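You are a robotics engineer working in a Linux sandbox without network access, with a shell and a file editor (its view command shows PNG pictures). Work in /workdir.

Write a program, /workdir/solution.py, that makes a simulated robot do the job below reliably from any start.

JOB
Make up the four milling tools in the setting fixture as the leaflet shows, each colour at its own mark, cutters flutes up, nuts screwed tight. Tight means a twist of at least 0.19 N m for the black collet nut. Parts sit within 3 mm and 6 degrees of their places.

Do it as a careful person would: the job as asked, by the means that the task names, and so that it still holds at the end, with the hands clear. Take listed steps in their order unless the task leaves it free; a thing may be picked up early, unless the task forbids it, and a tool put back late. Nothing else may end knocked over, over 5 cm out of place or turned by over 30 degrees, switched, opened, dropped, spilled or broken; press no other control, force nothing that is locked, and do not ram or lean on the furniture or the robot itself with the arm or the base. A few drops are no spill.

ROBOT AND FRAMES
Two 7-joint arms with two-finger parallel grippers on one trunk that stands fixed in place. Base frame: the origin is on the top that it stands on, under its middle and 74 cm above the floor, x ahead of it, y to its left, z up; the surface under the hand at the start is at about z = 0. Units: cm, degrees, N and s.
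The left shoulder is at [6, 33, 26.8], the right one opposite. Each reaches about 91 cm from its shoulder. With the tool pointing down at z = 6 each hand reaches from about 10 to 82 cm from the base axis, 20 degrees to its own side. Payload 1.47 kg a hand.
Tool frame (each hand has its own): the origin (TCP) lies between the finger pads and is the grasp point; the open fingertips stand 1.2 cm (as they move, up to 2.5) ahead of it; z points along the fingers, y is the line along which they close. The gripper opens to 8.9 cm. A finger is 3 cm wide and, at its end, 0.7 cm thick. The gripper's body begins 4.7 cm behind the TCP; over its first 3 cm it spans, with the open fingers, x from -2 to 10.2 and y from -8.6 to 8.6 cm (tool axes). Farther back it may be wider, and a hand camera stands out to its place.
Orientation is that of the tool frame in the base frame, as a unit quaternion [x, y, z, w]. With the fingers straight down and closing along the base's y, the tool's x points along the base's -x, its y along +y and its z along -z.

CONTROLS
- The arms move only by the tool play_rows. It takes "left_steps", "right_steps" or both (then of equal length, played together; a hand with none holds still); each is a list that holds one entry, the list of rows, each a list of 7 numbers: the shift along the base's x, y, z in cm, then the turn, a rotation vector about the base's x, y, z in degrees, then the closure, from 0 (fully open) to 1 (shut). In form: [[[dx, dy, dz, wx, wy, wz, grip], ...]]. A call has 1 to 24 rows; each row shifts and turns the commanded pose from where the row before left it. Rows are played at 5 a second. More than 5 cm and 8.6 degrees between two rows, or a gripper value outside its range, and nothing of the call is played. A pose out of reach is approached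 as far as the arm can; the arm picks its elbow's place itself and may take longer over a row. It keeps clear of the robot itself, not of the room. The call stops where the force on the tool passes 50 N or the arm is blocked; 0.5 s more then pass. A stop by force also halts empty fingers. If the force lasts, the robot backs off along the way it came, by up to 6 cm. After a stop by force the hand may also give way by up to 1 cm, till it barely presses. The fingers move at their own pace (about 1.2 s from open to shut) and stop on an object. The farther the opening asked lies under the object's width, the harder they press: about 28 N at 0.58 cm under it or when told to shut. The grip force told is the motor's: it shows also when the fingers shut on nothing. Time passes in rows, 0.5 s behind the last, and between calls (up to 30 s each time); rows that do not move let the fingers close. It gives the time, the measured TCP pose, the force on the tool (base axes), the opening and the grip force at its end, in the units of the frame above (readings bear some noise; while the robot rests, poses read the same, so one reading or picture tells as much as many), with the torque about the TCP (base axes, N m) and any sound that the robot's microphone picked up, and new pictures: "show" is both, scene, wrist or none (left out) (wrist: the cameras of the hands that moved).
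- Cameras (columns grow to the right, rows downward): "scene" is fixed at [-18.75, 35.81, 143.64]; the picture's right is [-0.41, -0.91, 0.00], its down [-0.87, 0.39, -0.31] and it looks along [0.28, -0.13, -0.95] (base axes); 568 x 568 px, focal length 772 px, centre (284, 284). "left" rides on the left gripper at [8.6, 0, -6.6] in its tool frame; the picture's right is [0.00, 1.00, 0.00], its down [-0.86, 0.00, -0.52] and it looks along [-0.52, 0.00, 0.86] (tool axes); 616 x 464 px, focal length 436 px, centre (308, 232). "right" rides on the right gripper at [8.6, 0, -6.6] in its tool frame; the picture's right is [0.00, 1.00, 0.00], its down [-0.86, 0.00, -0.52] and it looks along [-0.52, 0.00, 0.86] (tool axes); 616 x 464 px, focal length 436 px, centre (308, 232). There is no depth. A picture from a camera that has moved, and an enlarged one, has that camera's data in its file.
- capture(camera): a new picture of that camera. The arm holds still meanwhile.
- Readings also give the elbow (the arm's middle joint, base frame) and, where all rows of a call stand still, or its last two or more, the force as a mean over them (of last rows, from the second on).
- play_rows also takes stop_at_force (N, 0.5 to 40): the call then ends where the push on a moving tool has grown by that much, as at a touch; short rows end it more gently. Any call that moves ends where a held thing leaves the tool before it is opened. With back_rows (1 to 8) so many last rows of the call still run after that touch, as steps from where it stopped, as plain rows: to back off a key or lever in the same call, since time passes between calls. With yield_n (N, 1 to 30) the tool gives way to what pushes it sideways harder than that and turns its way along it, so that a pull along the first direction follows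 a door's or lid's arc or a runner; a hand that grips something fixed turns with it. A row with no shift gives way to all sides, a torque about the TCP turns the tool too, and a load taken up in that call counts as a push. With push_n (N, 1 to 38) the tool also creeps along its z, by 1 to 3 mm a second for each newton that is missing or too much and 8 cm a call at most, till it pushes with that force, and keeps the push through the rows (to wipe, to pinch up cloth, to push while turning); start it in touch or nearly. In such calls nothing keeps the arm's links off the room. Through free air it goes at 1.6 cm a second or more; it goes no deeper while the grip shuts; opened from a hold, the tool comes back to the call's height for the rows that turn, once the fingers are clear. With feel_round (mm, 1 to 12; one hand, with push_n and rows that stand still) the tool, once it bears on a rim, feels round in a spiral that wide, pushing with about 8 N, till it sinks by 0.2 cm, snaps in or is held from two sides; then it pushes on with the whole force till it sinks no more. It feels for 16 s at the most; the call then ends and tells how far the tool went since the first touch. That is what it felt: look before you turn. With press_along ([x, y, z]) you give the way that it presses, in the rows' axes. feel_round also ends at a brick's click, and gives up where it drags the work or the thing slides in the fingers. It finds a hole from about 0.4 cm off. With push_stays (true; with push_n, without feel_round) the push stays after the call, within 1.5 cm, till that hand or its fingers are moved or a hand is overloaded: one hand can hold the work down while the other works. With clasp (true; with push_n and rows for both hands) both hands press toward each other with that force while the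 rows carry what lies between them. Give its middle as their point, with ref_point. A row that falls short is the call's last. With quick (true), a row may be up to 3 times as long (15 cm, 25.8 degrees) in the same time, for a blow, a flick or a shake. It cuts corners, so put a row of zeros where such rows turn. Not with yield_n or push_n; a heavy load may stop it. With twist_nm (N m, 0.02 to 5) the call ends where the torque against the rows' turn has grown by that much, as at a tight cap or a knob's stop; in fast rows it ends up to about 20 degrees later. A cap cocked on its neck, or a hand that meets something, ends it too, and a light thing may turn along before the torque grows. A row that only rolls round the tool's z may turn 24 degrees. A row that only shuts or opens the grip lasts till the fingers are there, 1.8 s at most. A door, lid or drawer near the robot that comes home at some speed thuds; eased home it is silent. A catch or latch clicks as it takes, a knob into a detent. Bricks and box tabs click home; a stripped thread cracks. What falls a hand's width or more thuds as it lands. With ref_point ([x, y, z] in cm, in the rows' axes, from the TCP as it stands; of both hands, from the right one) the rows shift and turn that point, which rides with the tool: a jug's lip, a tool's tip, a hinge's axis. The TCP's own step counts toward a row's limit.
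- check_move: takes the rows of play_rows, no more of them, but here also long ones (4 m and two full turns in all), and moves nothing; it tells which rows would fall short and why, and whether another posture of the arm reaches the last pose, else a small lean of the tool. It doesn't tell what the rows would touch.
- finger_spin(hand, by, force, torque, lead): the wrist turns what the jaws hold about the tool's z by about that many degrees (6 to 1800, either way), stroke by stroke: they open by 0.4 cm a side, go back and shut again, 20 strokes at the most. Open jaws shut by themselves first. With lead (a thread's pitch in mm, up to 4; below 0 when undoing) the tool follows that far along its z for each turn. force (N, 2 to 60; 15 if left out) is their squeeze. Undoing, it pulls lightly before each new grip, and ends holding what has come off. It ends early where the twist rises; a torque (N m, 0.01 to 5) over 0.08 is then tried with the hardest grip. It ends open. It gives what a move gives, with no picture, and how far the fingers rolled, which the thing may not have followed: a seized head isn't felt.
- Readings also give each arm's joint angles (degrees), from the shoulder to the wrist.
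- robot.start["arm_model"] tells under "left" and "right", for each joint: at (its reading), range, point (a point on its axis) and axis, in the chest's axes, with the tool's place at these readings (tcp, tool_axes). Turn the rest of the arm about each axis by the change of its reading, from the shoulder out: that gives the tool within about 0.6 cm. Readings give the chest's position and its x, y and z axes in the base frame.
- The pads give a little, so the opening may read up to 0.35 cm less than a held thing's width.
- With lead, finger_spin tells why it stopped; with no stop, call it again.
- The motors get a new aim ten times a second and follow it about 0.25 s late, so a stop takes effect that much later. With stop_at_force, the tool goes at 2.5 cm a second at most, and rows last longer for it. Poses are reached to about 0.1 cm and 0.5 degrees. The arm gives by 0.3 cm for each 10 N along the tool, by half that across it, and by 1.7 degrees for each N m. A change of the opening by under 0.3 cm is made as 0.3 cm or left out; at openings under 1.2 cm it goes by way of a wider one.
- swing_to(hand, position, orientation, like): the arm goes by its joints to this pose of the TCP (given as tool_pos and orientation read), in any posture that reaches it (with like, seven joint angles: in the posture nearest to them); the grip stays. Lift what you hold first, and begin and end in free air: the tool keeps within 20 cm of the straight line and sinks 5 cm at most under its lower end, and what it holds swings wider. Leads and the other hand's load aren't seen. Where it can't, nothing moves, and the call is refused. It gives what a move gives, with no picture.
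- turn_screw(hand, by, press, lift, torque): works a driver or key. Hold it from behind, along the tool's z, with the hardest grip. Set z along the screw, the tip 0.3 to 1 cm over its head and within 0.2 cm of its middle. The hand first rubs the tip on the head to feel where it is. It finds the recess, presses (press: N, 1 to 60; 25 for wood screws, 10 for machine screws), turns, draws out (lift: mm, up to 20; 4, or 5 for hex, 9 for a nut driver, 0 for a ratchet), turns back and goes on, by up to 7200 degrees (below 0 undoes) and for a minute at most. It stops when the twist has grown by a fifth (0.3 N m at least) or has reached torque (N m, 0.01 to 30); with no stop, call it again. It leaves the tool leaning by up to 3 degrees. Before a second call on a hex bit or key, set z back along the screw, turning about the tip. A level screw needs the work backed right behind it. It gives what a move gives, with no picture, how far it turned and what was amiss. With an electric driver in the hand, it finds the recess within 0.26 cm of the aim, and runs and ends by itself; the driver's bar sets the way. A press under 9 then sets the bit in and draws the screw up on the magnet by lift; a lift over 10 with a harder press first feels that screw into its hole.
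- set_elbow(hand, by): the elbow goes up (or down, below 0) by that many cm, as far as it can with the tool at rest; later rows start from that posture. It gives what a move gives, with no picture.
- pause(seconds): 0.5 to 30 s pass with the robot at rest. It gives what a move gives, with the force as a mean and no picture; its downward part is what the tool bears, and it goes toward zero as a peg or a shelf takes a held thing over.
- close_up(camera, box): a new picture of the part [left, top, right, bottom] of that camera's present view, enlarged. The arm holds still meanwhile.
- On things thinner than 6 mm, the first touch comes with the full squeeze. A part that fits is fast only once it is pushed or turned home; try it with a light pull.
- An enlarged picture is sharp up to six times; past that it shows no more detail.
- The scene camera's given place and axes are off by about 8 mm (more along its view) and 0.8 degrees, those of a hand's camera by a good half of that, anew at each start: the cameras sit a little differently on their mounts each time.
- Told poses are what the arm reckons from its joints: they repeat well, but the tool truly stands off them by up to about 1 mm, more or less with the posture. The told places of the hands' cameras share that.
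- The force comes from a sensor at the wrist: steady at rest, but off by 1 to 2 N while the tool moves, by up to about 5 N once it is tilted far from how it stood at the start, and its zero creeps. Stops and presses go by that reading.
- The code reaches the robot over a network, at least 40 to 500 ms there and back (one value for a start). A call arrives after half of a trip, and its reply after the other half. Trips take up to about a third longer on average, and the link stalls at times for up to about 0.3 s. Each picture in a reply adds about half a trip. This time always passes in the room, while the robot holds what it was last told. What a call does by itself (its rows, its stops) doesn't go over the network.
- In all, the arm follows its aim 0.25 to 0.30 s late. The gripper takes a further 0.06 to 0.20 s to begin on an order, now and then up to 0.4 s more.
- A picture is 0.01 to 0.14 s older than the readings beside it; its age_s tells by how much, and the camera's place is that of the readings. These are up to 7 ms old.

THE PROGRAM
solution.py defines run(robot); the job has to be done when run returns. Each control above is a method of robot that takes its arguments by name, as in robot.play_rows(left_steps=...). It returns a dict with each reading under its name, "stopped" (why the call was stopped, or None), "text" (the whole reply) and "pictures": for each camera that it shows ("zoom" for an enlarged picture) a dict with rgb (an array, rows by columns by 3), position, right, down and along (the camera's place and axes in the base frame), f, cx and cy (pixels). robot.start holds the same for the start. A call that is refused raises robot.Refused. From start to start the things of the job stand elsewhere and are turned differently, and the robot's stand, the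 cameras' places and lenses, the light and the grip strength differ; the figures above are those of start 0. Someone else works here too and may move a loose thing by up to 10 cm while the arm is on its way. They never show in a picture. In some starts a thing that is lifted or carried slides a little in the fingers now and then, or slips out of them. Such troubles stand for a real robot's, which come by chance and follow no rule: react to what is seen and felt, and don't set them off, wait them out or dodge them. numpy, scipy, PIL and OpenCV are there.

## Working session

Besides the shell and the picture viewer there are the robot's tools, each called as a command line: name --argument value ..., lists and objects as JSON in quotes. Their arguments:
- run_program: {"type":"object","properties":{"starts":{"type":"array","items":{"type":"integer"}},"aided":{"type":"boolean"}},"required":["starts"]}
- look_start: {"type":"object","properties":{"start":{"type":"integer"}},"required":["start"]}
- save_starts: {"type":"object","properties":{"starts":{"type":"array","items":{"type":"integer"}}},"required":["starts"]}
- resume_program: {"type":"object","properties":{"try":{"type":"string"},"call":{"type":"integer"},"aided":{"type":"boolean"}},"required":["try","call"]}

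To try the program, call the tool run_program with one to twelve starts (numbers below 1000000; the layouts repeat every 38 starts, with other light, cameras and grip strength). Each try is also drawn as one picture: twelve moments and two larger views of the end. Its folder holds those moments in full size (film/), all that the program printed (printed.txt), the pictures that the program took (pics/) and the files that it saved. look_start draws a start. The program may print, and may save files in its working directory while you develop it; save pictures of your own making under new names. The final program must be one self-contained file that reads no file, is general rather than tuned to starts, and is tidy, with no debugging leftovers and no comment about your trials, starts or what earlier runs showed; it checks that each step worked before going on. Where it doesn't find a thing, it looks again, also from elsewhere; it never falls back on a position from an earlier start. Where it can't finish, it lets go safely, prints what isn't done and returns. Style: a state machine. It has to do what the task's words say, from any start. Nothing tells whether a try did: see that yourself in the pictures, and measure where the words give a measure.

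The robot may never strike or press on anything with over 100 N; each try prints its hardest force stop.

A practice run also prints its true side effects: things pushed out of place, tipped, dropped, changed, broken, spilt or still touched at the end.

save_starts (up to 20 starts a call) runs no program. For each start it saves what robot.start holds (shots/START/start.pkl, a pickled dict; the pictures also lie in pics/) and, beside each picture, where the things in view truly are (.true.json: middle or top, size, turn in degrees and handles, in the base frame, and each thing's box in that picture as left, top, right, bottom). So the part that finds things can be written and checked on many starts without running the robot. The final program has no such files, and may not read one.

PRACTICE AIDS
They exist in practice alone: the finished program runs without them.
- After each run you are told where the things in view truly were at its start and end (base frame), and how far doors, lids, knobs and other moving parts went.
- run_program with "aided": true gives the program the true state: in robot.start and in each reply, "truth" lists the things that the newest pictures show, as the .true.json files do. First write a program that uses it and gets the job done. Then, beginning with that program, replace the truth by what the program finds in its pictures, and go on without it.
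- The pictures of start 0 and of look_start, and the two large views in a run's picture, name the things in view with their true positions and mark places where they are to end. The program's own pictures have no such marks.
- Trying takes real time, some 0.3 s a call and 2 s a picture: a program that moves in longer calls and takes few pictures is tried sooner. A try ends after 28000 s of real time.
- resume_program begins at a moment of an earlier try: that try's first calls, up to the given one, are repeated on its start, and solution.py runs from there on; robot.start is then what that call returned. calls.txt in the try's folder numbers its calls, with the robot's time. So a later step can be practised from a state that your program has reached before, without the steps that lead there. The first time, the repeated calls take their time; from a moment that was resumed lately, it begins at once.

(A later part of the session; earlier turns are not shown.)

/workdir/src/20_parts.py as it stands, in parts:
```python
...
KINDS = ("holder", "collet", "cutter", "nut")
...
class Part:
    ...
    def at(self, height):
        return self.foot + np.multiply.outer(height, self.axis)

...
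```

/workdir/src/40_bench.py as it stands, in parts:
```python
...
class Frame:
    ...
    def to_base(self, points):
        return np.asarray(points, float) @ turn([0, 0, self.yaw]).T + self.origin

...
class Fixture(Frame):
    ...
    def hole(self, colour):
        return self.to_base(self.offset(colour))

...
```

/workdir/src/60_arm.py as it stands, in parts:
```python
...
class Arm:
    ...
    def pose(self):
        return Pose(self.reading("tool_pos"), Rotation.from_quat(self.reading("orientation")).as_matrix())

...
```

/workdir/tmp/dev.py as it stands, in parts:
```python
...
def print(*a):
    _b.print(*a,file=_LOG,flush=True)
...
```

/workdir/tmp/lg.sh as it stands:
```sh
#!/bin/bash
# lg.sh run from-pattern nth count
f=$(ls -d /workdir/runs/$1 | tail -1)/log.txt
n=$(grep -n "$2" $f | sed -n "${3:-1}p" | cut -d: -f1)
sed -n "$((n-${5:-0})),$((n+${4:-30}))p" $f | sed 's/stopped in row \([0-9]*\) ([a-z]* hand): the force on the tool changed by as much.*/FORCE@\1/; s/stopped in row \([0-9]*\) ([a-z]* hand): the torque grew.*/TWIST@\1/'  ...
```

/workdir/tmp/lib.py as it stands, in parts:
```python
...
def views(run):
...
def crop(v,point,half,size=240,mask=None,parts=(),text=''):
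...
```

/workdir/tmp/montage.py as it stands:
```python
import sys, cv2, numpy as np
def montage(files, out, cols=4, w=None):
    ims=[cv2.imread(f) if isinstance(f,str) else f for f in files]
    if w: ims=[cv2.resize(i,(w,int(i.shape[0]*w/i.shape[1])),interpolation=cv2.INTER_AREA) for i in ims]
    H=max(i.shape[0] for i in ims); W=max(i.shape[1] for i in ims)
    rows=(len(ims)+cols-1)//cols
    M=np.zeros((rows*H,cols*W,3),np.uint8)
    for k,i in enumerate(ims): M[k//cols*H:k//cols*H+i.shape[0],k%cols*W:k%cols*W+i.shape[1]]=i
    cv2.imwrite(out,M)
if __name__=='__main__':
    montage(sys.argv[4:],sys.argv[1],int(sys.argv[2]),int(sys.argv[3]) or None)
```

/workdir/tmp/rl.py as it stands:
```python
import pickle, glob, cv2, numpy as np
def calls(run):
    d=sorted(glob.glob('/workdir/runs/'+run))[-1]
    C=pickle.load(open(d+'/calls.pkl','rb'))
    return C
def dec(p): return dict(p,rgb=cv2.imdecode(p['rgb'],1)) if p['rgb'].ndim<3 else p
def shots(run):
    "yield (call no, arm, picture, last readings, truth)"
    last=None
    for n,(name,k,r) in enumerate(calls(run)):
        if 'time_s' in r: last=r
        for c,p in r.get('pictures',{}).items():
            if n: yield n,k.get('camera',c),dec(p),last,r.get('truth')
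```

run_program --starts '[105,106,107,108,109,110,111,112,113,115,116,117]' --aided true

```text
start 105: the program ran to its end; ended at 984 s after 417 calls; force stops 0; side effects: none; picture: runs/015_start105/film.png
truly, at the start (base frame, cm): red tool holder middle [38.4, 48.9, 6.8], turned -36.0 degrees; red collet middle [31.9, -29.8, 2.3], turned -78.0 degrees; red milling cutter middle [50.0, -36.7, 4.8], turned -107.0 degrees; yellow tool holder middle [30.5, 44.6, 6.8], turned -101.0 degrees; yellow collet middle [34.2, -40.3, 2.3], turned -78.0 degrees; yellow milling cutter middle [53.2, -26.4, 4.8], turned -107.0 degrees; green tool holder middle [42.7, 41.0, 6.8], turned 9.0 degrees; green collet middle [30.8, -24.5, 2.3], turned -78.0 degrees; green milling cutter middle [51.6, -31.6, 4.8], turned -107.0 degrees; blue tool holder middle [34.8, 36.7, 6.8], turned -51.0 degrees; blue collet middle [33.1, -35.1, 2.3], turned -78.0 degrees; blue milling cutter middle [54.9, -21.3, 4.8], turned -107.0 degrees; black collet nut middle [16.4, -19.7, 1.3], turned 92.0 degrees; black collet nut middle [22.8, -35.8, 1.3], turned 74.0 degrees; black collet nut middle [29.0, -47.3, 1.3], turned 100.0 degrees; holder stand middle [36.6, 42.8, 3.9], turned -61.0 degrees
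truly, at the end (base frame, cm): red tool holder middle [29.0, 18.5, 6.8], turned -91.0 degrees; red collet middle [29.0, 18.5, 12.3], turned -46.0 degrees; red milling cutter middle [26.4, 15.6, 8.1], turned -140.0 degrees; yellow tool holder middle [29.0, 9.5, 6.8], turned 89.0 degrees; yellow collet middle [29.0, 9.5, 12.3], turned -1.0 degrees; yellow milling cutter middle [29.0, 9.6, 14.6], turned -49.0 degrees; green tool holder middle [29.0, 0.5, 6.8], turned -91.0 degrees; green collet middle [29.0, 0.5, 12.3], turned -34.0 degrees; green milling cutter middle [29.0, 0.5, 14.6], turned -50.0 degrees; blue tool holder middle [29.0, -8.5, 6.8], turned -91.0 degrees; blue collet middle [29.0, -8.4, 12.3], turned -34.0 degrees; blue milling cutter middle [29.0, -8.4, 14.6], turned 72.0 degrees; black collet nut middle [29.0, 18.5, 13.0], turned 105.0 degrees; black collet nut middle [29.0, 9.5, 13.0], turned 80.0 degrees; black collet nut middle [29.0, 0.5, 13.0], turned 77.0 degrees; holder stand middle [35.4, 45.9, 3.9], turned -53.0 degrees
approach, blue nut: the black nut is no longer where it was
All four tools are made up.
REAL 873 CPU 29

start 106: the program ran to its end; ended at 1015 s after 421 calls; force stops 0; side effects: none; picture: runs/015_start106/film.png
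truly, at the start (base frame, cm): red tool holder middle [38.6, 26.9, 6.8], turned -65.0 degrees; red collet middle [30.7, -47.6, 2.3], turned -83.0 degrees; red milling cutter middle [43.4, -60.9, 4.8], turned -105.0 degrees; yellow tool holder middle [29.6, 27.0, 6.8], turned -130.0 degrees; yellow collet middle [32.0, -58.3, 2.3], turned -83.0 degrees; yellow milling cutter middle [46.2, -50.4, 4.8], turned -105.0 degrees; green tool holder middle [38.5, 17.9, 6.8], turned -20.0 degrees; green collet middle [30.0, -42.2, 2.3], turned -83.0 degrees; green milling cutter middle [44.8, -55.7, 4.8], turned -105.0 degrees; blue tool holder middle [29.5, 18.0, 6.8], turned -80.0 degrees; blue collet middle [31.3, -52.9, 2.3], turned -83.0 degrees; blue milling cutter middle [47.7, -45.2, 4.8], turned -105.0 degrees; black collet nut middle [18.3, -41.6, 1.3], turned 86.0 degrees; black collet nut middle [11.1, -43.0, 1.3], turned 110.0 degrees; black collet nut middle [14.3, -50.1, 1.3], turned 104.0 degrees; black collet nut middle [21.8, -54.9, 1.3], turned 65.0 degrees
truly, at the end (base frame, cm): red tool holder middle [29.0, -1.5, 6.8], turned -91.0 degrees; red milling cutter middle [29.0, -1.5, 14.6], turned -17.0 degrees; yellow tool holder middle [29.0, -10.5, 6.8], turned 89.0 degrees; yellow milling cutter middle [29.0, -10.4, 14.6], turned -32.0 degrees; green tool holder middle [29.0, -19.5, 6.8], turned -91.0 degrees; green milling cutter middle [29.0, -19.5, 14.6], turned -45.0 degrees; blue tool holder middle [29.0, -28.4, 6.8], turned -91.0 degrees; blue milling cutter middle [29.1, -28.4, 14.6], turned -32.0 degrees; black collet nut middle [29.0, -28.4, 13.0], turned -165.0 degrees; black collet nut middle [29.0, -1.5, 13.0], turned -136.0 degrees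; black collet nut middle [29.0, -10.5, 13.0], turned -114.0 degrees; black collet nut middle [29.0, -19.5, 13.0], turned 158.0 degrees; collet block middle [31.0, -50.2, 0.9], turned -83.0 degrees; cutter block middle [45.5, -53.0, 1.4], turned -105.0 degrees
grasp, yellow holder: the yellow holder has left the fingers
approach, red nut: the black nut is no longer where it was
All four tools are made up.
REAL 897 CPU 31

start 107: the program ran to its end; ended at 849 s after 438 calls; force stops 0; side effects: none; picture: runs/015_start107/film.png
truly, at the start (base frame, cm): red tool holder middle [40.9, 28.4, 6.8], turned -42.0 degrees; red collet middle [30.6, -51.0, 2.3], turned -88.0 degrees; red milling cutter middle [40.1, -46.4, 4.8], turned -109.0 degrees; yellow tool holder middle [32.6, 24.9, 6.8], turned -107.0 degrees; yellow collet middle [31.0, -61.8, 2.3], turned -88.0 degrees; yellow milling cutter middle [43.6, -36.2, 4.8], turned -109.0 degrees; green tool holder middle [44.4, 20.1, 6.8], turned 3.0 degrees; green collet middle [30.4, -45.6, 2.3], turned -88.0 degrees; green milling cutter middle [41.8, -41.3, 4.8], turned -109.0 degrees; blue tool holder middle [36.1, 16.6, 6.8], turned -57.0 degrees; blue collet middle [30.8, -56.4, 2.3], turned -88.0 degrees; blue milling cutter middle [45.3, -31.1, 4.8], turned -109.0 degrees; black collet nut middle [17.8, -35.3, 1.3], turned 97.0 degrees; black collet nut middle [10.8, -46.7, 1.3], turned 77.0 degrees; black collet nut middle [11.5, -54.6, 1.3], turned 82.0 degrees; black collet nut middle [20.1, -54.9, 1.3], turned 120.0 degrees
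truly, at the end (base frame, cm): red tool holder middle [29.0, -1.5, 6.8], turned -91.0 degrees; red milling cutter middle [29.0, -1.5, 14.6], turned -36.0 degrees; yellow tool holder middle [29.0, -10.5, 6.8], turned -91.0 degrees; yellow milling cutter middle [29.0, -10.4, 14.6], turned -65.0 degrees; green tool holder middle [29.0, -19.5, 6.8], turned -91.0 degrees; green milling cutter middle [28.9, -19.5, 14.6], turned -66.0 degrees; blue tool holder middle [29.0, -28.5, 6.8], turned -91.0 degrees; blue milling cutter middle [29.0, -28.4, 14.6], turned -96.0 degrees; black collet nut middle [29.0, -1.5, 13.0], turned -115.0 degrees; black collet nut middle [29.0, -10.5, 13.0], turned -70.0 degrees; black collet nut middle [29.0, -19.5, 13.0], turned 136.0 degrees; black collet nut middle [29.0, -28.5, 13.0], turned 39.0 degrees; collet block middle [30.7, -53.7, 0.9], turned -88.0 degrees
approach, green nut: the black nut is no longer where it was
All four tools are made up.
REAL 809 CPU 29

start 108: the program ran to its end; ended at 785 s after 386 calls; force stops 0; side effects: none; picture: runs/015_start108/film.png
truly, at the start (base frame, cm): red tool holder middle [40.8, 56.9, 6.8], turned -61.0 degrees; red collet middle [30.3, -19.2, 2.3], turned -87.0 degrees; red milling cutter middle [44.4, -19.7, 4.8], turned -69.0 degrees; yellow tool holder middle [31.8, 56.3, 6.8], turned -126.0 degrees; yellow collet middle [30.9, -29.9, 2.3], turned -87.0 degrees; yellow milling cutter middle [40.6, -9.6, 4.8], turned -69.0 degrees; green tool holder middle [41.4, 47.9, 6.8], turned -16.0 degrees; green collet middle [30.0, -13.8, 2.3], turned -87.0 degrees; green milling cutter middle [42.5, -14.7, 4.8], turned -69.0 degrees; blue tool holder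 middle [32.4, 47.3, 6.8], turned -76.0 degrees; blue collet middle [30.6, -24.6, 2.3], turned -87.0 degrees; blue milling cutter middle [38.7, -4.6, 4.8], turned -69.0 degrees; black collet nut middle [12.9, -5.7, 1.3], turned 122.0 degrees; black collet nut middle [14.9, -15.7, 1.3], turned 95.0 degrees; black collet nut middle [12.6, -24.7, 1.3], turned 95.0 degrees; black collet nut middle [28.5, -37.4, 1.3], turned 68.0 degrees
truly, at the end (base frame, cm): red tool holder middle [29.0, 28.5, 6.8], turned -91.0 degrees; red collet middle [29.0, 28.5, 12.3], turned 60.0 degrees; red milling cutter middle [29.0, 28.5, 14.6], turned -24.0 degrees; yellow tool holder middle [29.0, 19.5, 6.8], turned 89.0 degrees; yellow collet middle [29.0, 19.5, 12.3], turned -59.0 degrees; yellow milling cutter middle [29.1, 19.5, 14.6], turned -38.0 degrees; green tool holder middle [29.0, 10.5, 6.8], turned -91.0 degrees; green collet middle [29.8, -18.5, 2.8], turned 19.0 degrees; green milling cutter middle [42.5, -14.7, 4.8], turned -69.0 degrees; blue tool holder middle [29.0, 1.5, 6.8], turned 89.0 degrees; blue milling cutter middle [29.0, 1.5, 14.6], turned -56.0 degrees; black collet nut middle [29.0, 28.5, 13.0], turned 96.0 degrees; black collet nut middle [29.0, 19.5, 13.0], turned -73.0 degrees; black collet nut middle [29.0, 1.5, 13.0], turned 155.0 degrees; black collet nut middle [28.5, -37.4, 1.3], turned 68.0 degrees; holder stand middle [36.6, 52.1, 3.9], turned -86.0 degrees
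carry, red collet: the red collet has left the fingers
carry, green collet: the green collet has left the fingers
approach, green collet: the green collet is no longer where it was
approach, green collet: the green collet is no longer where it was
Not done: green collet not fitted, green cutter not fitted, green nut not fitted, green nut not tight
REAL 719 CPU 28

start 109: the program ran to its end; ended at 848 s after 400 calls; force stops 0; side effects: none; picture: runs/015_start109/film.png
truly, at the start (base frame, cm): red tool holder middle [31.2, -40.5, 6.8], turned 78.0 degrees; red collet middle [35.0, 34.6, 2.3], turned 92.0 degrees; red milling cutter middle [24.8, 46.3, 4.8], turned 87.0 degrees; yellow tool holder middle [38.4, -45.9, 6.8], turned 13.0 degrees; yellow collet middle [34.6, 45.4, 2.3], turned 92.0 degrees; yellow milling cutter middle [24.2, 35.5, 4.8], turned 87.0 degrees; green tool holder middle [36.5, -33.3, 6.8], turned 123.0 degrees; green collet middle [35.2, 29.2, 2.3], turned 92.0 degrees; green milling cutter middle [24.5, 40.9, 4.8], turned 87.0 degrees; blue tool holder middle [43.8, -38.6, 6.8], turned 63.0 degrees; blue collet middle [34.8, 40.0, 2.3], turned 92.0 degrees; blue milling cutter middle [23.8, 30.1, 4.8], turned 87.0 degrees; black collet nut middle [52.9, 11.6, 1.3], turned -109.0 degrees; black collet nut middle [46.5, 27.7, 1.3], turned -54.0 degrees; black collet nut middle [41.5, 39.3, 1.3], turned -89.0 degrees; black collet nut middle [54.2, 44.0, 1.3], turned -116.0 degrees
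truly, at the end (base frame, cm): red tool holder middle [36.0, -13.5, 6.8], turned 89.0 degrees; red milling cutter middle [36.0, -13.5, 14.6], turned -5.0 degrees; yellow tool holder middle [36.0, -4.5, 6.8], turned 89.0 degrees; yellow milling cutter middle [36.0, -4.6, 14.6], turned 26.0 degrees; green tool holder middle [36.0, 4.5, 6.8], turned -91.0 degrees; green collet middle [36.0, 4.5, 12.3], turned 58.0 degrees; green milling cutter middle [36.0, 4.5, 14.6], turned 24.0 degrees; blue tool holder middle [36.0, 13.5, 6.8], turned 89.0 degrees; blue collet middle [36.0, 13.4, 12.3], turned 43.0 degrees; blue milling cutter middle [36.0, 13.4, 14.6], turned 55.0 degrees; black collet nut middle [36.0, -13.5, 13.0], turned -133.0 degrees; black collet nut middle [36.0, -4.5, 13.0], turned -100.0 degrees; black collet nut middle [36.0, 4.5, 13.0], turned -151.0 degrees; black collet nut middle [36.0, 13.5, 13.0], turned -156.0 degrees; holder stand middle [37.4, -39.6, 3.9], turned 53.0 degrees
All four tools are made up.
REAL 782 CPU 27

start 110: the program ran to its end; ended at 890 s after 406 calls; force stops 0; side effects: none; picture: runs/015_start110/film.png
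truly, at the start (base frame, cm): red tool holder middle [26.1, 58.6, 6.8], turned -67.0 degrees; red collet middle [33.1, -15.9, 2.3], turned -102.0 degrees; yellow tool holder middle [17.1, 59.0, 6.8], turned -132.0 degrees; yellow collet middle [30.9, -26.5, 2.3], turned -102.0 degrees; yellow milling cutter middle [51.2, -15.9, 4.8], turned -103.0 degrees; green tool holder middle [25.8, 49.6, 6.8], turned -22.0 degrees; green milling cutter middle [49.9, -21.2, 4.8], turned -103.0 degrees; blue tool holder middle [16.8, 50.0, 6.8], turned -82.0 degrees; blue collet middle [32.0, -21.2, 2.3], turned -102.0 degrees; blue milling cutter middle [52.5, -10.7, 4.8], turned -103.0 degrees; black collet nut middle [12.5, -3.8, 1.3], turned 100.0 degrees; black collet nut middle [13.2, -14.5, 1.3], turned 65.0 degrees; black collet nut middle [16.7, -26.1, 1.3], turned 98.0 degrees; black collet nut middle [20.4, -19.3, 1.3], turned 69.0 degrees; leaflet middle [49.1, 18.9, 13.3], turned -77.0 degrees; cutter block middle [50.6, -18.6, 1.4], turned -103.0 degrees
truly, at the end (base frame, cm): red tool holder middle [29.0, 28.5, 6.8], turned -91.0 degrees; yellow tool holder middle [29.0, 19.5, 6.8], turned 89.0 degrees; yellow milling cutter middle [29.0, 19.5, 14.6], turned -61.0 degrees; green tool holder middle [29.0, 10.5, 6.8], turned -91.0 degrees; green collet middle [29.0, 10.5, 12.3], turned -89.0 degrees; green milling cutter middle [29.0, 10.5, 14.6], turned -60.0 degrees; blue tool holder middle [29.0, 1.5, 6.8], turned 89.0 degrees; blue collet middle [29.0, 1.5, 12.3], turned -87.0 degrees; black collet nut middle [29.0, 28.5, 13.0], turned 84.0 degrees; black collet nut middle [29.0, 19.5, 13.0], turned 110.0 degrees; black collet nut middle [29.0, 10.5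, 13.0], turned 158.0 degrees; holder stand middle [21.4, 54.3, 3.9], turned -92.0 degrees
All four tools are made up.
REAL 808 CPU 29

start 111: the program ran to its end; ended at 72 s after 22 calls; force stops 0; side effects: none; picture: runs/015_start111/film.png
truly, at the start (base frame, cm): red tool holder middle [39.5, 56.9, 6.8], turned -77.0 degrees; red collet middle [28.2, -10.4, 2.3], turned -92.0 degrees; red milling cutter middle [41.6, -24.7, 4.8], turned -90.0 degrees; yellow tool holder middle [30.7, 58.7, 6.8], turned -142.0 degrees; yellow collet middle [27.9, -21.1, 2.3], turned -92.0 degrees; yellow milling cutter middle [41.6, -13.9, 4.8], turned -90.0 degrees; green tool holder middle [37.7, 48.1, 6.8], turned -32.0 degrees; green collet middle [28.4, -5.0, 2.3], turned -92.0 degrees; green milling cutter middle [41.6, -19.3, 4.8], turned -90.0 degrees; blue tool holder middle [28.9, 49.9, 6.8], turned -92.0 degrees; blue collet middle [28.0, -15.7, 2.3], turned -92.0 degrees; blue milling cutter middle [41.6, -8.5, 4.8], turned -90.0 degrees; black collet nut middle [10.0, -6.5, 1.3], turned 90.0 degrees; black collet nut middle [21.1, -10.0, 1.3], turned 89.0 degrees; black collet nut middle [8.2, -21.1, 1.3], turned 74.0 degrees; black collet nut middle [19.8, -26.1, 1.3], turned 111.0 degrees
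truly, at the end (base frame, cm): red tool holder middle [39.5, 56.9, 6.8], turned -77.0 degrees; red collet middle [28.2, -10.4, 2.3], turned -92.0 degrees; red milling cutter middle [41.6, -24.7, 4.8], turned -90.0 degrees; yellow tool holder middle [30.7, 58.7, 6.8], turned -142.0 degrees; yellow collet middle [27.9, -21.1, 2.3], turned -92.0 degrees; green tool holder middle [37.7, 48.1, 6.8], turned -32.0 degrees; green collet middle [28.4, -5.0, 2.3], turned -92.0 degrees; blue tool holder middle [28.9, 49.9, 6.8], turned -92.0 degrees; blue collet middle [28.0, -15.7, 2.3], turned -92.0 degrees; black collet nut middle [10.0, -6.5, 1.3], turned 90.0 degrees; black collet nut middle [21.1, -10.0, 1.3], turned 89.0 degrees; black collet nut middle [8.2, -21.1, 1.3], turned 74.0 degrees; black collet nut middle [19.8, -26.1, 1.3], turned 111.0 degrees; holder stand middle [34.2, 53.4, 3.9], turned -102.0 degrees
survey, None None: the right hand did not get there: out of reach
Not done: red holder not fitted, yellow holder not fitted, green holder not fitted, blue holder not fitted, red collet not fitted, yellow collet not fitted, greREAL 57 CPU 2

start 112: the program ran to its end; ended at 834 s after 422 calls; force stops 0; side effects: none; picture: runs/015_start112/film.png
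truly, at the start (base frame, cm): red tool holder middle [43.3, 56.5, 6.8], turned -63.0 degrees; red collet middle [32.6, -20.4, 2.3], turned -98.0 degrees; yellow tool holder middle [34.3, 56.2, 6.8], turned -128.0 degrees; yellow collet middle [31.1, -31.1, 2.3], turned -98.0 degrees; yellow milling cutter middle [55.3, -16.7, 4.8], turned -114.0 degrees; green tool holder middle [43.6, 47.5, 6.8], turned -18.0 degrees; green collet middle [33.3, -15.1, 2.3], turned -98.0 degrees; green milling cutter middle [53.0, -21.7, 4.8], turned -114.0 degrees; blue tool holder middle [34.6, 47.2, 6.8], turned -78.0 degrees; blue collet middle [31.9, -25.8, 2.3], turned -98.0 degrees; blue milling cutter middle [57.5, -11.8, 4.8], turned -114.0 degrees; black collet nut middle [14.8, -1.5, 1.3], turned 64.0 degrees; black collet nut middle [15.3, -9.5, 1.3], turned 84.0 degrees; black collet nut middle [13.0, -20.1, 1.3], turned 93.0 degrees; black collet nut middle [23.9, -21.3, 1.3], turned 93.0 degrees; leaflet middle [49.5, 16.0, 13.3], turned -81.0 degrees
truly, at the end (base frame, cm): red tool holder middle [29.0, 28.5, 6.8], turned -91.0 degrees; yellow tool holder middle [29.0, 19.5, 6.8], turned 89.0 degrees; green tool holder middle [29.0, 10.6, 6.8], turned -91.0 degrees; green collet middle [29.0, 10.6, 12.3], turned -84.0 degrees; blue tool holder middle [29.0, 1.6, 6.8], turned -91.0 degrees; blue collet middle [29.0, 1.6, 12.3], turned -78.0 degrees; blue milling cutter middle [29.0, 1.6, 14.6], turned 50.0 degrees; black collet nut middle [29.0, 28.5, 13.0], turned 53.0 degrees; black collet nut middle [29.0, 19.5, 13.0], turned 70.0 degrees; black collet nut middle [29.0, 1.6, 13.0], turned 144.0 degrees; black collet nut middle [29.0, 10.6, 13.0], turned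 174.0 degrees; holder stand middle [38.9, 51.8, 3.9], turned -88.0 degrees
carry, blue nut: the black nut has left the fingers
All four tools are made up.
REAL 775 CPU 30

start 113: the program ran to its end; ended at 589 s after 233 calls; force stops 0; side effects: none; picture: runs/015_start113/film.png
truly, at the start (base frame, cm): red tool holder middle [35.5, 35.5, 6.8], turned -59.0 degrees; red collet middle [31.9, -37.2, 2.3], turned -97.0 degrees; red milling cutter middle [44.9, -38.1, 4.8], turned -85.0 degrees; yellow tool holder middle [26.5, 34.6, 6.8], turned -124.0 degrees; yellow collet middle [30.6, -48.0, 2.3], turned -97.0 degrees; yellow milling cutter middle [44.1, -27.3, 4.8], turned -85.0 degrees; green tool holder middle [36.4, 26.6, 6.8], turned -14.0 degrees; green collet middle [32.6, -31.9, 2.3], turned -97.0 degrees; green milling cutter middle [44.5, -32.7, 4.8], turned -85.0 degrees; blue tool holder middle [27.5, 25.6, 6.8], turned -74.0 degrees; blue collet middle [31.3, -42.6, 2.3], turned -97.0 degrees; blue milling cutter middle [43.6, -21.9, 4.8], turned -85.0 degrees; black collet nut middle [19.5, -25.2, 1.3], turned 83.0 degrees; black collet nut middle [22.2, -35.1, 1.3], turned 87.0 degrees; holder stand middle [31.5, 30.6, 3.9], turned -84.0 degrees; leaflet middle [59.9, -5.3, 13.3], turned -91.0 degrees
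truly, at the end (base frame, cm): red tool holder middle [29.0, 8.5, 6.8], turned -90.0 degrees; red collet middle [29.0, 8.5, 12.3], turned -22.0 degrees; red milling cutter middle [29.1, 8.5, 14.6], turned -11.0 degrees; yellow tool holder middle [29.0, -0.5, 6.8], turned 90.0 degrees; yellow collet middle [30.6, -48.0, 2.3], turned -97.0 degrees; yellow milling cutter middle [44.0, -27.3, 4.8], turned -85.0 degrees; green tool holder middle [29.0, -9.5, 6.8], turned -90.0 degrees; green collet middle [29.0, -9.5, 12.3], turned -51.0 degrees; green milling cutter middle [29.0, -9.5, 14.6], turned -40.0 degrees; blue tool holder middle [27.5, 25.6, 6.8], turned -74.0 degrees; blue collet middle [31.3, -42.6, 2.3], turned -97.0 degrees; blue milling cutter middle [43.6, -21.9, 4.8], turned -85.0 degrees; black collet nut middle [19.5, -25.2, 1.3], turned 83.0 degrees; black collet nut middle [14.7, -40.2, 1.3], turned 106.0 degrees; black collet nut middle [22.2, -35.1, 1.3], turned 87.0 degrees; black collet nut middle [12.6, -50.7, 1.3], turned 95.0 degrees
approach, red nut: no hand can take the black nut to its place
approach, green nut: no hand can take the black nut to its place
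approach, green nut: no hand can take the black nut to its place
approach, green nut: no hand can take the black nut to its place
Not done: yellow holder not fitted, blue holder not fitted, yellow collet not fitted, blue collet not fitted, yellow cutter not fitted, blue cutter not fitted, REAL 479 CPU 28

start 115: the program ran to its end; ended at 967 s after 403 calls; force stops 0; side effects: none; picture: runs/015_start115/film.png
truly, at the start (base frame, cm): red tool holder middle [40.1, 56.4, 6.8], turned -33.0 degrees; red collet middle [33.3, -21.9, 2.3], turned -101.0 degrees; red milling cutter middle [44.8, -26.5, 4.8], turned -99.0 degrees; yellow tool holder middle [32.5, 51.7, 6.8], turned -98.0 degrees; yellow collet middle [31.3, -32.5, 2.3], turned -101.0 degrees; yellow milling cutter middle [46.6, -15.8, 4.8], turned -99.0 degrees; green tool holder middle [44.9, 48.8, 6.8], turned 12.0 degrees; green collet middle [34.3, -16.5, 2.3], turned -101.0 degrees; green milling cutter middle [45.7, -21.1, 4.8], turned -99.0 degrees; blue tool holder middle [37.2, 44.0, 6.8], turned -48.0 degrees; blue collet middle [32.3, -27.2, 2.3], turned -101.0 degrees; blue milling cutter middle [47.5, -10.5, 4.8], turned -99.0 degrees; black collet nut middle [20.4, -33.1, 1.3], turned 55.0 degrees; holder stand middle [38.7, 50.2, 3.9], turned -58.0 degrees; leaflet middle [58.7, 15.2, 13.3], turned -90.0 degrees
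truly, at the end (base frame, cm): red tool holder middle [29.0, 28.5, 6.8], turned -91.0 degrees; red collet middle [29.0, 28.5, 12.3], turned -56.0 degrees; red milling cutter middle [29.0, 28.5, 14.6], turned -40.0 degrees; yellow tool holder middle [29.0, 19.5, 6.8], turned 89.0 degrees; yellow collet middle [29.0, 19.5, 12.3], turned -43.0 degrees; yellow milling cutter middle [29.0, 19.5, 14.6], turned -58.0 degrees; green tool holder middle [29.0, 10.5, 6.8], turned -91.0 degrees; green collet middle [29.0, 10.5, 12.3], turned -75.0 degrees; green milling cutter middle [29.0, 10.5, 14.6], turned -56.0 degrees; blue tool holder middle [29.0, 1.6, 6.8], turned -91.0 degrees; blue collet middle [29.0, 1.6, 12.3], turned -58.0 degrees; blue milling cutter middle [29.0, 1.6, 14.6], turned -72.0 degrees; black collet nut middle [29.0, 28.5, 13.0], turned 52.0 degrees; black collet nut middle [29.0, 19.5, 13.0], turned 101.0 degrees; black collet nut middle [29.0, 10.5, 13.0], turned 106.0 degrees; black collet nut middle [29.0, 1.6, 13.0], turned -48.0 degrees
All four tools are made up.
REAL 843 CPU 30

start 116: the program ran to its end; ended at 764 s after 341 calls; force stops 0; side effects: none; picture: runs/015_start116/film.png
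truly, at the start (base frame, cm): red tool holder middle [39.5, 49.1, 6.8], turned -90.0 degrees; red collet middle [29.8, -18.2, 2.3], turned -91.0 degrees; red milling cutter middle [46.1, -29.1, 4.8], turned -80.0 degrees; yellow tool holder middle [31.3, 52.9, 6.8], turned -155.0 degrees; yellow collet middle [29.7, -29.0, 2.3], turned -91.0 degrees; yellow milling cutter middle [44.2, -18.5, 4.8], turned -80.0 degrees; green tool holder middle [35.7, 41.0, 6.8], turned -45.0 degrees; green collet middle [29.8, -12.8, 2.3], turned -91.0 degrees; green milling cutter middle [45.1, -23.8, 4.8], turned -80.0 degrees; blue tool holder middle [27.5, 44.8, 6.8], turned -105.0 degrees; blue collet middle [29.7, -23.6, 2.3], turned -91.0 degrees; blue milling cutter middle [43.2, -13.2, 4.8], turned -80.0 degrees; black collet nut middle [18.5, -4.6, 1.3], turned 119.0 degrees; black collet nut middle [14.2, -12.6, 1.3], turned 85.0 degrees; black collet nut middle [15.2, -23.1, 1.3], turned 78.0 degrees; black collet nut middle [23.8, -36.6, 1.3], turned 124.0 degrees
truly, at the end (base frame, cm): red tool holder middle [29.0, 28.5, 6.8], turned -91.0 degrees; red collet middle [29.0, 28.5, 12.3], turned -47.0 degrees; red milling cutter middle [29.0, 28.5, 14.6], turned -21.0 degrees; yellow tool holder middle [29.0, 19.5, 6.8], turned 90.0 degrees; yellow collet middle [34.4, 13.9, 1.2], turned -127.0 degrees; yellow milling cutter middle [44.2, -18.6, 4.8], turned -80.0 degrees; green tool holder middle [29.0, 10.5, 6.8], turned -90.0 degrees; green collet middle [29.8, -12.8, 2.3], turned -91.0 degrees; green milling cutter middle [45.1, -23.9, 4.8], turned -80.0 degrees; blue tool holder middle [29.0, 1.5, 6.8], turned 89.0 degrees; blue collet middle [29.0,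 1.5, 12.3], turned -76.0 degrees; blue milling cutter middle [29.0, 1.5, 14.6], turned -51.0 degrees; black collet nut middle [29.0, 28.5, 13.0], turned -177.0 degrees; black collet nut middle [29.0, 1.5, 13.0], turned 123.0 degrees; black collet nut middle [15.2, -23.1, 1.3], turned 78.0 degrees; black collet nut middle [23.8, -36.6, 1.3], turned 124.0 degrees
approach, blue holder: the blue holder is no longer where it was
grasp, yellow collet: the yellow collet has left the fingers
carry, yellow collet: the yellow collet has left the fingers
approach, yellow collet: the yellow collet is no longer where it was
Not done: green holder not fitted, yellow collet not fitted, green collet not fitted, yellow cutter not fitted, green cutter not fitted, yellow nut not fitted, REAL 666 CPU 29

start 117: the program ran to its end; ended at 890 s after 425 calls; force stops 0; side effects: none; picture: runs/015_start117/film.png
truly, at the start (base frame, cm): red collet middle [33.3, -38.4, 2.3], turned -98.0 degrees; red milling cutter middle [46.8, -48.3, 4.8], turned -81.0 degrees; yellow tool holder middle [19.8, 35.3, 6.8], turned -112.0 degrees; yellow collet middle [31.7, -49.1, 2.3], turned -98.0 degrees; yellow milling cutter middle [45.1, -37.6, 4.8], turned -81.0 degrees; green collet middle [34.1, -33.1, 2.3], turned -98.0 degrees; green milling cutter middle [45.9, -43.0, 4.8], turned -81.0 degrees; blue tool holder middle [22.5, 26.7, 6.8], turned -62.0 degrees; blue collet middle [32.5, -43.8, 2.3], turned -98.0 degrees; blue milling cutter middle [44.2, -32.3, 4.8], turned -81.0 degrees; black collet nut middle [17.6, -29.5, 1.3], turned 118.0 degrees; black collet nut middle [19.4, -38.0, 1.3], turned 93.0 degrees; black collet nut middle [18.4, -44.6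, 1.3], turned 77.0 degrees; black collet nut middle [18.1, -51.4, 1.3], turned 65.0 degrees; leaflet middle [58.6, 3.5, 13.3], turned -91.0 degrees; holder stand middle [25.5, 32.3, 3.9], turned -72.0 degrees
truly, at the end (base frame, cm): red tool holder middle [29.0, 8.5, 6.8], turned -91.0 degrees; yellow tool holder middle [29.0, -0.5, 6.8], turned 89.0 degrees; green tool holder middle [29.0, -9.5, 6.8], turned -91.0 degrees; green milling cutter middle [29.0, -9.5, 14.6], turned -22.0 degrees; blue tool holder middle [29.0, -18.5, 6.8], turned -91.0 degrees; blue milling cutter middle [29.0, -18.4, 14.6], turned -52.0 degrees; black collet nut middle [29.0, -9.5, 13.0], turned -109.0 degrees; black collet nut middle [29.0, -18.5, 13.0], turned -160.0 degrees
insert, yellow holder: the yellow holder does not go home
All four tools are made up.
REAL 836 CPU 30
```

```bash
cd /workdir; for r in runs/015_start*; do echo == $r; grep -n '^ slide\|^[a-z]' $r/log.txt | awk '$2!="slide" || $6>0.14 || $6<-0.14 || $5<0.4' | cut -c1-110; done
```

```text
== runs/015_start105
191: slide yellow collet 0.61 -0.16
312: slide yellow cutter 0.24 -0.08
340: slide green cutter 0.38 0.04
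370: slide blue cutter 0.33 -0.08
580:approach, blue nut: the black nut is no longer where it was
== runs/015_start106
73:grasp, yellow holder: the yellow holder has left the fingers
194: slide red collet 0.38 -0.04
306: slide red cutter 0.15 0.04
334: slide yellow cutter 0.3 0.0
362: slide green cutter 0.3 0.0
389: slide blue cutter 0.37 0.04
400:approach, red nut: the black nut is no longer where it was
== runs/015_start107
229: slide green collet 0.35 0.04
315: slide yellow cutter 0.17 -0.08
342: slide green cutter 0.29 0.0
512:approach, green nut: the black nut is no longer where it was
== runs/015_start108
48: slide red holder 0.66 -0.2
168:carry, red collet: the red collet has left the fingers
194: slide red collet 0.61 -0.24
256:carry, green collet: the green collet has left the fingers
272:approach, green collet: the green collet is no longer where it was
292:approach, green collet: the green collet is no longer where it was
350: slide red cutter 0.11 0.12
378: slide yellow cutter 0.2 -0.04
434: slide black nut 0.33 -0.04
== runs/015_start109
286: slide red cutter 0.17 -0.04
314: slide yellow cutter 0.18 0.0
342: slide green cutter 0.29 -0.04
370: slide blue cutter 0.3 0.0
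== runs/015_start110
145: slide blue holder 0.39 0.04
289: slide red cutter 0.15 0.04
317: slide yellow cutter 0.24 -0.08
344: slide green cutter 0.31 -0.04
372: slide blue cutter 0.31 0.04
== runs/015_start111
21:survey, None None: the right hand did not get there: out of reach
== runs/015_start112
281: slide red cutter 0.3 0.04
338: slide green cutter 0.36 0.04
368: slide blue cutter 0.28 0.0
583:carry, blue nut: the black nut has left the fingers
== runs/015_start113
44:grasp, red holder: the red holder has left the fingers
70: slide red holder 0.75 -0.44
103: slide yellow holder 0.61 -0.4
109:insert, yellow holder: the yellow holder has left the fingers
146:search, yellow holder: the part is nowhere to be seen
187:approach, blue holder: the blue holder is no longer where it was
208:approach, blue holder: the blue holder is no longer where it was
229:approach, blue holder: the blue holder is no longer where it was
317: slide red cutter 0.15 0.0
345: slide green cutter 0.37 0.08
352:approach, red nut: no hand can take the black nut to its place
362:approach, red nut: no hand can take the black nut to its place
371:approach, red nut: no hand can take the black nut to its place
382:approach, green nut: no hand can take the black nut to its place
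393:approach, green nut: no hand can take the black nut to its place
404:approach, green nut: no hand can take the black nut to its place
== runs/015_start115
142: slide blue holder 0.38 0.04
283: slide red cutter 0.14 0.08
311: slide yellow cutter 0.33 -0.08
338: slide green cutter 0.3 0.04
== runs/015_start116
111:insert, green holder: the green holder has left the fingers
144:search, green holder: the part is nowhere to be seen
166:approach, blue holder: the blue holder is no longer where it was
192:approach, blue holder: the blue holder is no longer where it was
279:grasp, yellow collet: the yellow collet has left the fingers
310:carry, yellow collet: the yellow collet has left the fingers
328:approach, yellow collet: the yellow collet is no longer where it was
387: slide red cutter 0.27 -0.04
417: slide blue cutter 0.31 -0.04
== runs/015_start117
78: slide yellow holder 0.47 -0.36
85: slide yellow holder 0.39 0.0
92:insert, yellow holder: the yellow holder does not go home
325: slide red cutter 0.22 0.04
352: slide yellow cutter 0.21 0.0
```

```bash
cd /workdir; f(){ echo "== $1"; W=150 tmp/lg.sh 015_start$1 "left the fingers" $2 0 $3 | sed 's/stopped in row \([0-9]*\) ([a-z]* hand): /@\1 /; s/ Tz [-0-9.]*//' | grep -v STATE; }; f 106 1 3; f 108 1 5; f 108 2 5; f 112 1 5; f 113 1 3; f 113 2 10; f 116 1 9; f 116 2 3; f 116 3 5; echo 105;  W=150 tmp/lg.sh 015_start105 "CARRY cutter red" 1 14 2 | sed 's/ Tz [-0-9.]*//'
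```

```text
== 106
  #47 3 l 159.9 29.55,26.91,12.17 yp 50.3,0.0 F 0.8,-0.6,0.2 w 3.6 22.8
  #48 8 l 162.7 29.57,26.89,20.68 yp 50.3,0.1 F 0.5,0,-0.3 w 0.38 1.5 @8 the held thing left the tool; the command
  #49 2 l 164.0 29.57,26.89,20.67 yp 50.3,0.0 F 0.3,0.1,-0.4 w 0.0 18.6
grasp, yellow holder: the yellow holder has left the fingers
== 108
  #100 3 l 247.8 30.34,-19.07,5.12 yp -120.1,-0.1 F 0.1,-0.2,0.3 w 2.48 27.4
  #101 3 l 249.2 30.35,-19.12,7.91 yp -120.1,-0.1 F 0.3,-0.5,-0.3 w 2.48 26.8
  #102 21 l 252.7 34.76,20.48,19.39 yp -96.8,0.4 F -0.2,0.1,0.5 w 0.0 18.3 heard: thud @15 the held thing left the 
  #103 2 l 253.9 34.79,20.48,19.39 yp -96.8,0.3 F -0.2,-0.1,0.2 w 0.0 18.1
carry, red collet: the red collet has left the fingers
== 108
  #148 3 l 331.6 29.99,-13.75,5.16 yp -105.3,0.2 F 0.3,0.3,0.2 w 2.45 26.6
  #149 3 l 333.0 29.97,-13.74,7.95 yp -105.3,0.2 F -0.3,0.2,-0.9 w 2.45 26.8
  #150 13 l 334.8 31.07,-5.53,19.37 yp -100.2,0.2 F -0.6,0.1,0.2 w 0.0 14.8 heard: thud @6 the held thing left the 
  #151 2 l 336.0 31.07,-5.52,19.34 yp -100.3,0.1 F -0.3,-0.2,0.3 w 0.0 15.0
carry, green collet: the green collet has left the fingers
== 112
  #362 3 r 714.7 13.24,-19.62,3.79 yp 59.7,-19.7 F 0.2,0.9,-0.8 w 4.22 27.4
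  #363 2 r 715.8 13.25,-19.54,5.27 yp 59.7,-19.7 F 0.6,0.9,-2.1 w 4.22 27.4
  #364 18 r 718.7 22.9,-5.35,25.27 yp 108.4,-20.1 F -0.5,0.2,-1.7 w 0.99 1.9 heard: thud @12 the held thing left t
  #365 2 r 719.8 22.89,-5.36,25.25 yp 108.2,-20.0 F -0.6,0.8,-1.4 w 0.0 22.5
carry, blue nut: the black nut has left the fingers
== 113
  #31 3 l 114.0 35.5,35.47,12.16 yp -58.2,-0.3 F 0.9,0,-0.1 w 3.6 19.1
  #32 8 l 116.3 35.57,35.47,18.61 yp -58.2,-0.1 F -0.1,0.4,0.2 w 0.29 0.8 @7 the held thing left the tool; the com
  #33 2 l 117.5 35.56,35.47,18.6 yp -58.2,-0.2 F -0.1,0.1,-0.1 w 0.0 16.6
grasp, red holder: the red holder has left the fingers
== 113
  #65 3 l 187.9 26.68,34.77,12.41 yp 56.2,-9.7 F 0.8,0.3,0.3 w 3.6 20.2
  #66 8 l 190.6 26.68,34.72,20.83 yp 56.2,-9.7 F 0.1,0.1,-4.4 w 3.6 19.8
  #67 23 l 196.1 28.87,-0.87,21.99 yp -89.1,-10.1 F 0,0.4,-4.3 w 3.6 19.6
 slide yellow holder 0.61 -0.4
  #68 1 l 197.4 29,-0.81,21.62 yp -89.6,-10.1 F -0.1,0.5,-4.5 w 3.6 20.0
  #69 1 l 198.5 29,-0.87,21.27 yp -89.5,-10.1 F -0.4,0.5,-4.6 w 3.6 20.1
  #70 22 l 201.7 28.93,-0.89,16.41 yp -89.1,-10.0 F -0.1,0.6,0 w 0.0 1.6 @13 the held thing left the tool; the com
  #71 2 l 202.9 28.94,-0.9,16.42 yp -89.1,-10.0 F 0,0.6,0.1 w 0.0 15.8
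insert, yellow holder: the yellow holder has left the fingers
== 116
  #64 8 l 174.8 35.65,41.03,20.66 yp -44.2,0.1 F 0.2,-0.8,-5 w 3.6 27.6
  #65 13 l 178.1 28.98,10.5,21.73 yp -88.5,-0.3 F -0.2,-0.3,-4.8 w 3.6 27.4
 slide green holder 0.61 0.0
  #66 2 l 179.4 29.04,10.44,21.05 yp -89.0,0.1 F 0,-0.7,-4.7 w 3.6 27.2
  #67 1 l 180.4 28.86,10.51,20.7 yp -88.5,-0.4 F -0.1,-0.2,-5 w 3.6 27.7
  #68 22 l 183.3 28.93,10.44,15.98 yp -88.5,-0.6 F 0.1,-0.7,-0.9 w 1.84 1.3 @12 the held thing left the tool; the c
  #69 2 l 184.4 28.93,10.44,15.98 yp -88.5,-0.6 F 0.3,-0.8,-0.2 w 0.0 22.5
insert, green holder: the green holder has left the fingers
== 116
  #165 3 l 389.9 29.59,-29.06,5.28 yp -120.1,0.2 F 0.2,-0.3,0 w 2.48 27.6
  #166 3 l 391.6 29.57,-29.08,7.96 yp -120.1,0.2 F -0.3,-0.2,0 w 0.0 10.2 @3 the held thing left the tool; the comma
  #167 2 l 392.7 29.58,-29.08,7.95 yp -120.1,0.2 F -0.2,-0.3,-0.6 w 0.0 20.1
grasp, yellow collet: the yellow collet has left the fingers
== 116
  #182 3 r 430.0 29.75,-28.75,5.43 yp 60.4,-10.4 F -0.4,0.4,-0.7 w 2.48 28.2
  #183 3 r 431.5 29.7,-28.74,8.15 yp 60.4,-10.4 F -0.4,0.4,-1.2 w 2.48 28.0
  #184 21 r 435.7 30.23,17.9,19.69 yp 117.5,-10.1 F 0.1,0.1,-0.1 w 0.0 22.8 heard: thud @18 the held thing left the
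  #185 2 r 437.0 30.23,17.95,19.66 yp 117.6,-10.0 F -0.3,0.4,-0.7 w 0.0 22.2
carry, yellow collet: the yellow collet has left the fingers
105
  #154 3 r 381.5 50,-36.69,8.71 yp 15.1,-0.0 F 0.2,0,-0.1 w 0.6 25.2
  #155 3 r 383.3 49.93,-36.71,12.31 yp 15.1,0.1 F 0.1,-0.1,-0.3 w 0.6 25.2
 STATE CARRY cutter red
  #156 22 r 388.6 29,18.53,23.19 yp 89.7,0.1 F 0,0.1,-0.4 w 0.6 25.3
 slide red cutter 0.56 0.04
 STATE INSERT cutter red
  #157 2 r 390.2 29.05,18.59,22.45 yp 89.7,0.2 F 0.3,0.1,-0.3 w 0.6 25.1
  #158 1 r 391.3 28.97,18.56,22.22 yp 89.7,-0.3 F 0.3,0,-0.5 w 0.6 24.8
  #159 11 r 392.9 28.93,18.6,21.91 yp 89.7,-0.2 F -0.2,-0.1,0.4 w 0.6 25.1 FORCE@4
  #160 2 r 394.2 28.94,18.6,21.91 yp 89.7,-0.2 F -0.3,0.2,0.1 w 0.6 24.8
  #161 2 r 395.5 28.95,18.6,21.91 yp 89.7,-0.2 F 0,0.1,0.2 w 0.6 25.0
 slide red cutter 0.63 0.04
  #162 10 r 397.2 28.94,18.61,21.9 yp 89.7,-0.2 F 0.2,0.5,0.4 w 0.6 25.0 FORCE@3
  #163 2 r 398.5 28.94,18.6,21.9 yp 89.7,-0.2 F -0.3,0.3,0.4 w 0.6 25.0
  #164 3 r 414.5 29.56,17.7,16.57 yp 90.0,-6.2 F 0.7,-0.8,0.7 w 0.6 25.5 the right tool went since the first touch: [0.62, -0.92, -5.3] stopped
  #165 5 r 416.4 29.15,18.46,18.24 yp 89.8,-0.5 F 1.3,-3.4,-0.4 w 0.6 24.8
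 proud -0.256840133490126
```

```bash
cd /workdir; J=1 W=300 tmp/lg.sh 015_start111 "did not get" 1 0 3; W=230 tmp/lg.sh 015_start113 "no hand" 1 0 4;  W=130 tmp/lg.sh 015_start113 "blue holder is no" 1 0 3; W=130 tmp/lg.sh 015_start117 "does not go" 1 0 20 | sed 's/ Tz [-0-9.]*//'; cd tmp; cat > s6.py <<'E'
from lib import *
import sys
for run in sorted(glob.glob('/workdir/runs/'+sys.argv[1])):
    last={}
    for n,(name,k,r) in enumerate(calls(run.split('/')[-1])):
        for t in r.get('truth') or []:
            if t['name'].split()[-1] not in KINDS:
                p=last.get(t['name'])
                if p and np.linalg.norm(np.subtract(p[1],t['centre']))>.25: print(run[-3:],t['name'],p,'->',n,t['centre'],t['yaw'],r['ctx']['state'],r['ctx']['kind'],r['ctx']['colour'])
                last[t['name']]=(n,t['centre'])
E
python3 s6.py '01[35]*'; cat > s7.py <<'E'
from lib import *
ims=[]
for x in views('015_start105'):
    if x['kind']=='cutter' and x['colour']=='red':
        v=x['view']; p=v.pose.to_base(x['held']) if x['held'] else x['part']
        print(x['n'],x['state'],p.at(4),[(q['centre'],q['tilt']) for q in x['r']['truth'] if q['name']=='red milling cutter'],x['fixture'].hole('red'))
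        ims.append(crop(v,p.at(4 if not x['held'] else 1.5),2.6,400,None,[p],'%s %d'%(x['state'],x['n'])))
montage(ims[:6],'m.jpg',3)
E
python3 s7.py
```

```text
  #17 12 r 56.4 38.72,0.72,34.38 yp 72.8,-0.0 F -0.1,-0.4,-0.2 Tz 0.0 w 8.89 0.3 j 44,-2,2,100,0,82,-27
  #18 12 r 59.6 19.5,-7.46,34.48 yp 153.2,-0.1 F 0.2,0.1,-0.2 Tz 0.0 w 8.89 0.1 j 63,-37,-1,130,-0,87,-91
  #19 12 r 63.3 24.75,21.08,19.82 yp 74.5,0.0 F 0.1,0.2,-0.5 Tz 0.0 w 8.89 0.1 j 61,21,12,94,-5,65,-0 right hand out of reach, approached as far as the arm can: row 10 (row 10: the arm would meet the other arm; short by 1.4 cm and 3.0 degrees)
survey, None None: the right hand did not get there: out of reach
  #213 1 r 560.9 29.07,-9.55,18.61 yp 89.7,-0.1 F -0.1,0.6,0.5 Tz 0.01 w 2.95 0.1
  #214 5 r 562.8 29.01,-9.63,24.11 yp 89.7,-0.1 F -0.3,0.4,0 Tz 0.01 w 2.95 0.0
 STATE CHOOSE cutter green
 STATE APPROACH nut red
approach, red nut: no hand can take the black nut to its place
 plan blue holder [ 65.69 -34.41   0.8 ] right 0 -118.27475453407703 284.7432930539336
  #123 24 r 356.0 60.09,-25.69,29.03 yp -78.2,-0.2 F -0.1,0.5,-0.1 Tz 0.01 w 5.56 0.1
  #124 10 r 358.8 65.72,-34.37,18.01 yp -118.2,0.0 F -0.1,0.4,0.1 Tz 0.01 w 5.56 0.2
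approach, blue holder: the blue holder is no longer where it was
  #47 1 l 140.3 20.05,35.79,12.69 yp 67.3,-19.8 F 0,-0.6,0.3 w 5.57 0.0
  #48 3 l 142.2 20.06,35.81,12.67 yp 67.5,-20.2 F 0.8,-1.1,0.4 w 3.6 20.6
  #49 8 l 144.7 20,35.83,21.08 yp 67.3,-20.0 F 0.2,-0.2,-4.6 w 3.6 20.8
 STATE CARRY holder yellow
  #50 24 l 150.2 29,-1.06,22.16 yp -89.9,-20.5 F -0.1,-0.2,-4.3 w 3.55 21.0
  #51 2 l 151.3 29.02,-1.01,22.18 yp -89.9,-20.4 F -0.2,-0.4,-4.1 w 3.55 20.5
 slide yellow holder 0.47 -0.36
 STATE INSERT holder yellow
  #52 1 l 152.4 28.92,-1.05,21.81 yp -89.8,-20.5 F -0.4,-1,-4.4 w 3.55 21.2
  #53 1 l 153.3 29.02,-1.03,21.42 yp -89.9,-20.4 F -0.2,-0.2,-4.6 w 3.55 20.9
  #54 22 l 158.2 29.04,-1.02,13.85 yp -89.9,-20.4 F -0.3,-0.1,-2.9 w 3.55 20.5 FORCE@21
  #55 2 l 159.3 29.04,-1.02,13.85 yp -89.9,-20.4 F 0,-0.3,-3.3 w 3.55 20.7
  #56 2 l 160.3 29.04,-1.02,13.85 yp -89.8,-20.4 F -0.3,-0.5,-3.3 w 3.55 20.5
 slide yellow holder 0.39 0.0
  #57 3 l 161.7 29.02,-1.02,13.84 yp -89.9,-20.5 F -0.3,0,-2.9 w 3.55 20.8 FORCE@2
  #58 2 l 162.8 29.03,-1.02,13.84 yp -89.8,-20.5 F -0.4,-0.2,-3.4 w 3.55 20.9
  #59 3 l 180.0 28.33,-0.99,13.7 yp -94.2,-19.9 F 5,-6.4,-1.1 w 3.55 20.4 the left tool went since the first touch: [-0.7,
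  #60 4 l 181.2 28.35,-0.97,13.71 yp -93.8,-19.9 F 0.4,-0.8,-2.2 w 3.55 20.9 FORCE@3
  #61 2 l 182.3 28.35,-0.97,13.71 yp -93.8,-19.9 F 0.1,-0.8,-2.7 w 3.55 20.6
 proud 0.7206696681917668
insert, yellow holder: the yellow holder does not go home
105 leaflet (149, [50.0, 7.3, 13.3]) -> 156 [50.6, 22.3, 13.3] -108.0 ['carry'] cutter red
105 leaflet (168, [50.6, 22.3, 13.3]) -> 179 [51.2, 21.7, 13.3] -106.0 ['insert'] cutter yellow
105 holder stand (117, [36.5, 42.8, 3.9]) -> 257 [35.4, 45.9, 3.9] -53.0 ['screw'] nut red
105 leaflet (258, [51.2, 21.7, 13.3]) -> 262 [52.1, 20.8, 13.3] -103.0 ['approach'] nut yellow
150 approach [ 50.08 -36.75   4.8 ] [([50.0, -36.7, 4.8], 0)] [29.02 18.52  7.8 ]
152 grasp [ 49.96 -36.72   4.8 ] [([50.0, -36.7, 4.8], 0)] [29.02 18.52  7.8 ]
154 grasp [ 49.96 -36.72   4.81] [([50.0, -36.7, 4.8], 0)] [29.02 18.52  7.8 ]
156 carry [29.   18.5  19.29] [([29.0, 18.4, 19.3], 4)] [29.02 18.52  7.8 ]
161 insert [28.97 18.54 18.01] [([29.0, 18.4, 18.0], 6)] [29.02 18.52  7.8 ]
167 release [ 49.96 -36.72   4.81] [([26.4, 15.6, 8.1], 90)] [29.02 18.52  7.8 ]
```

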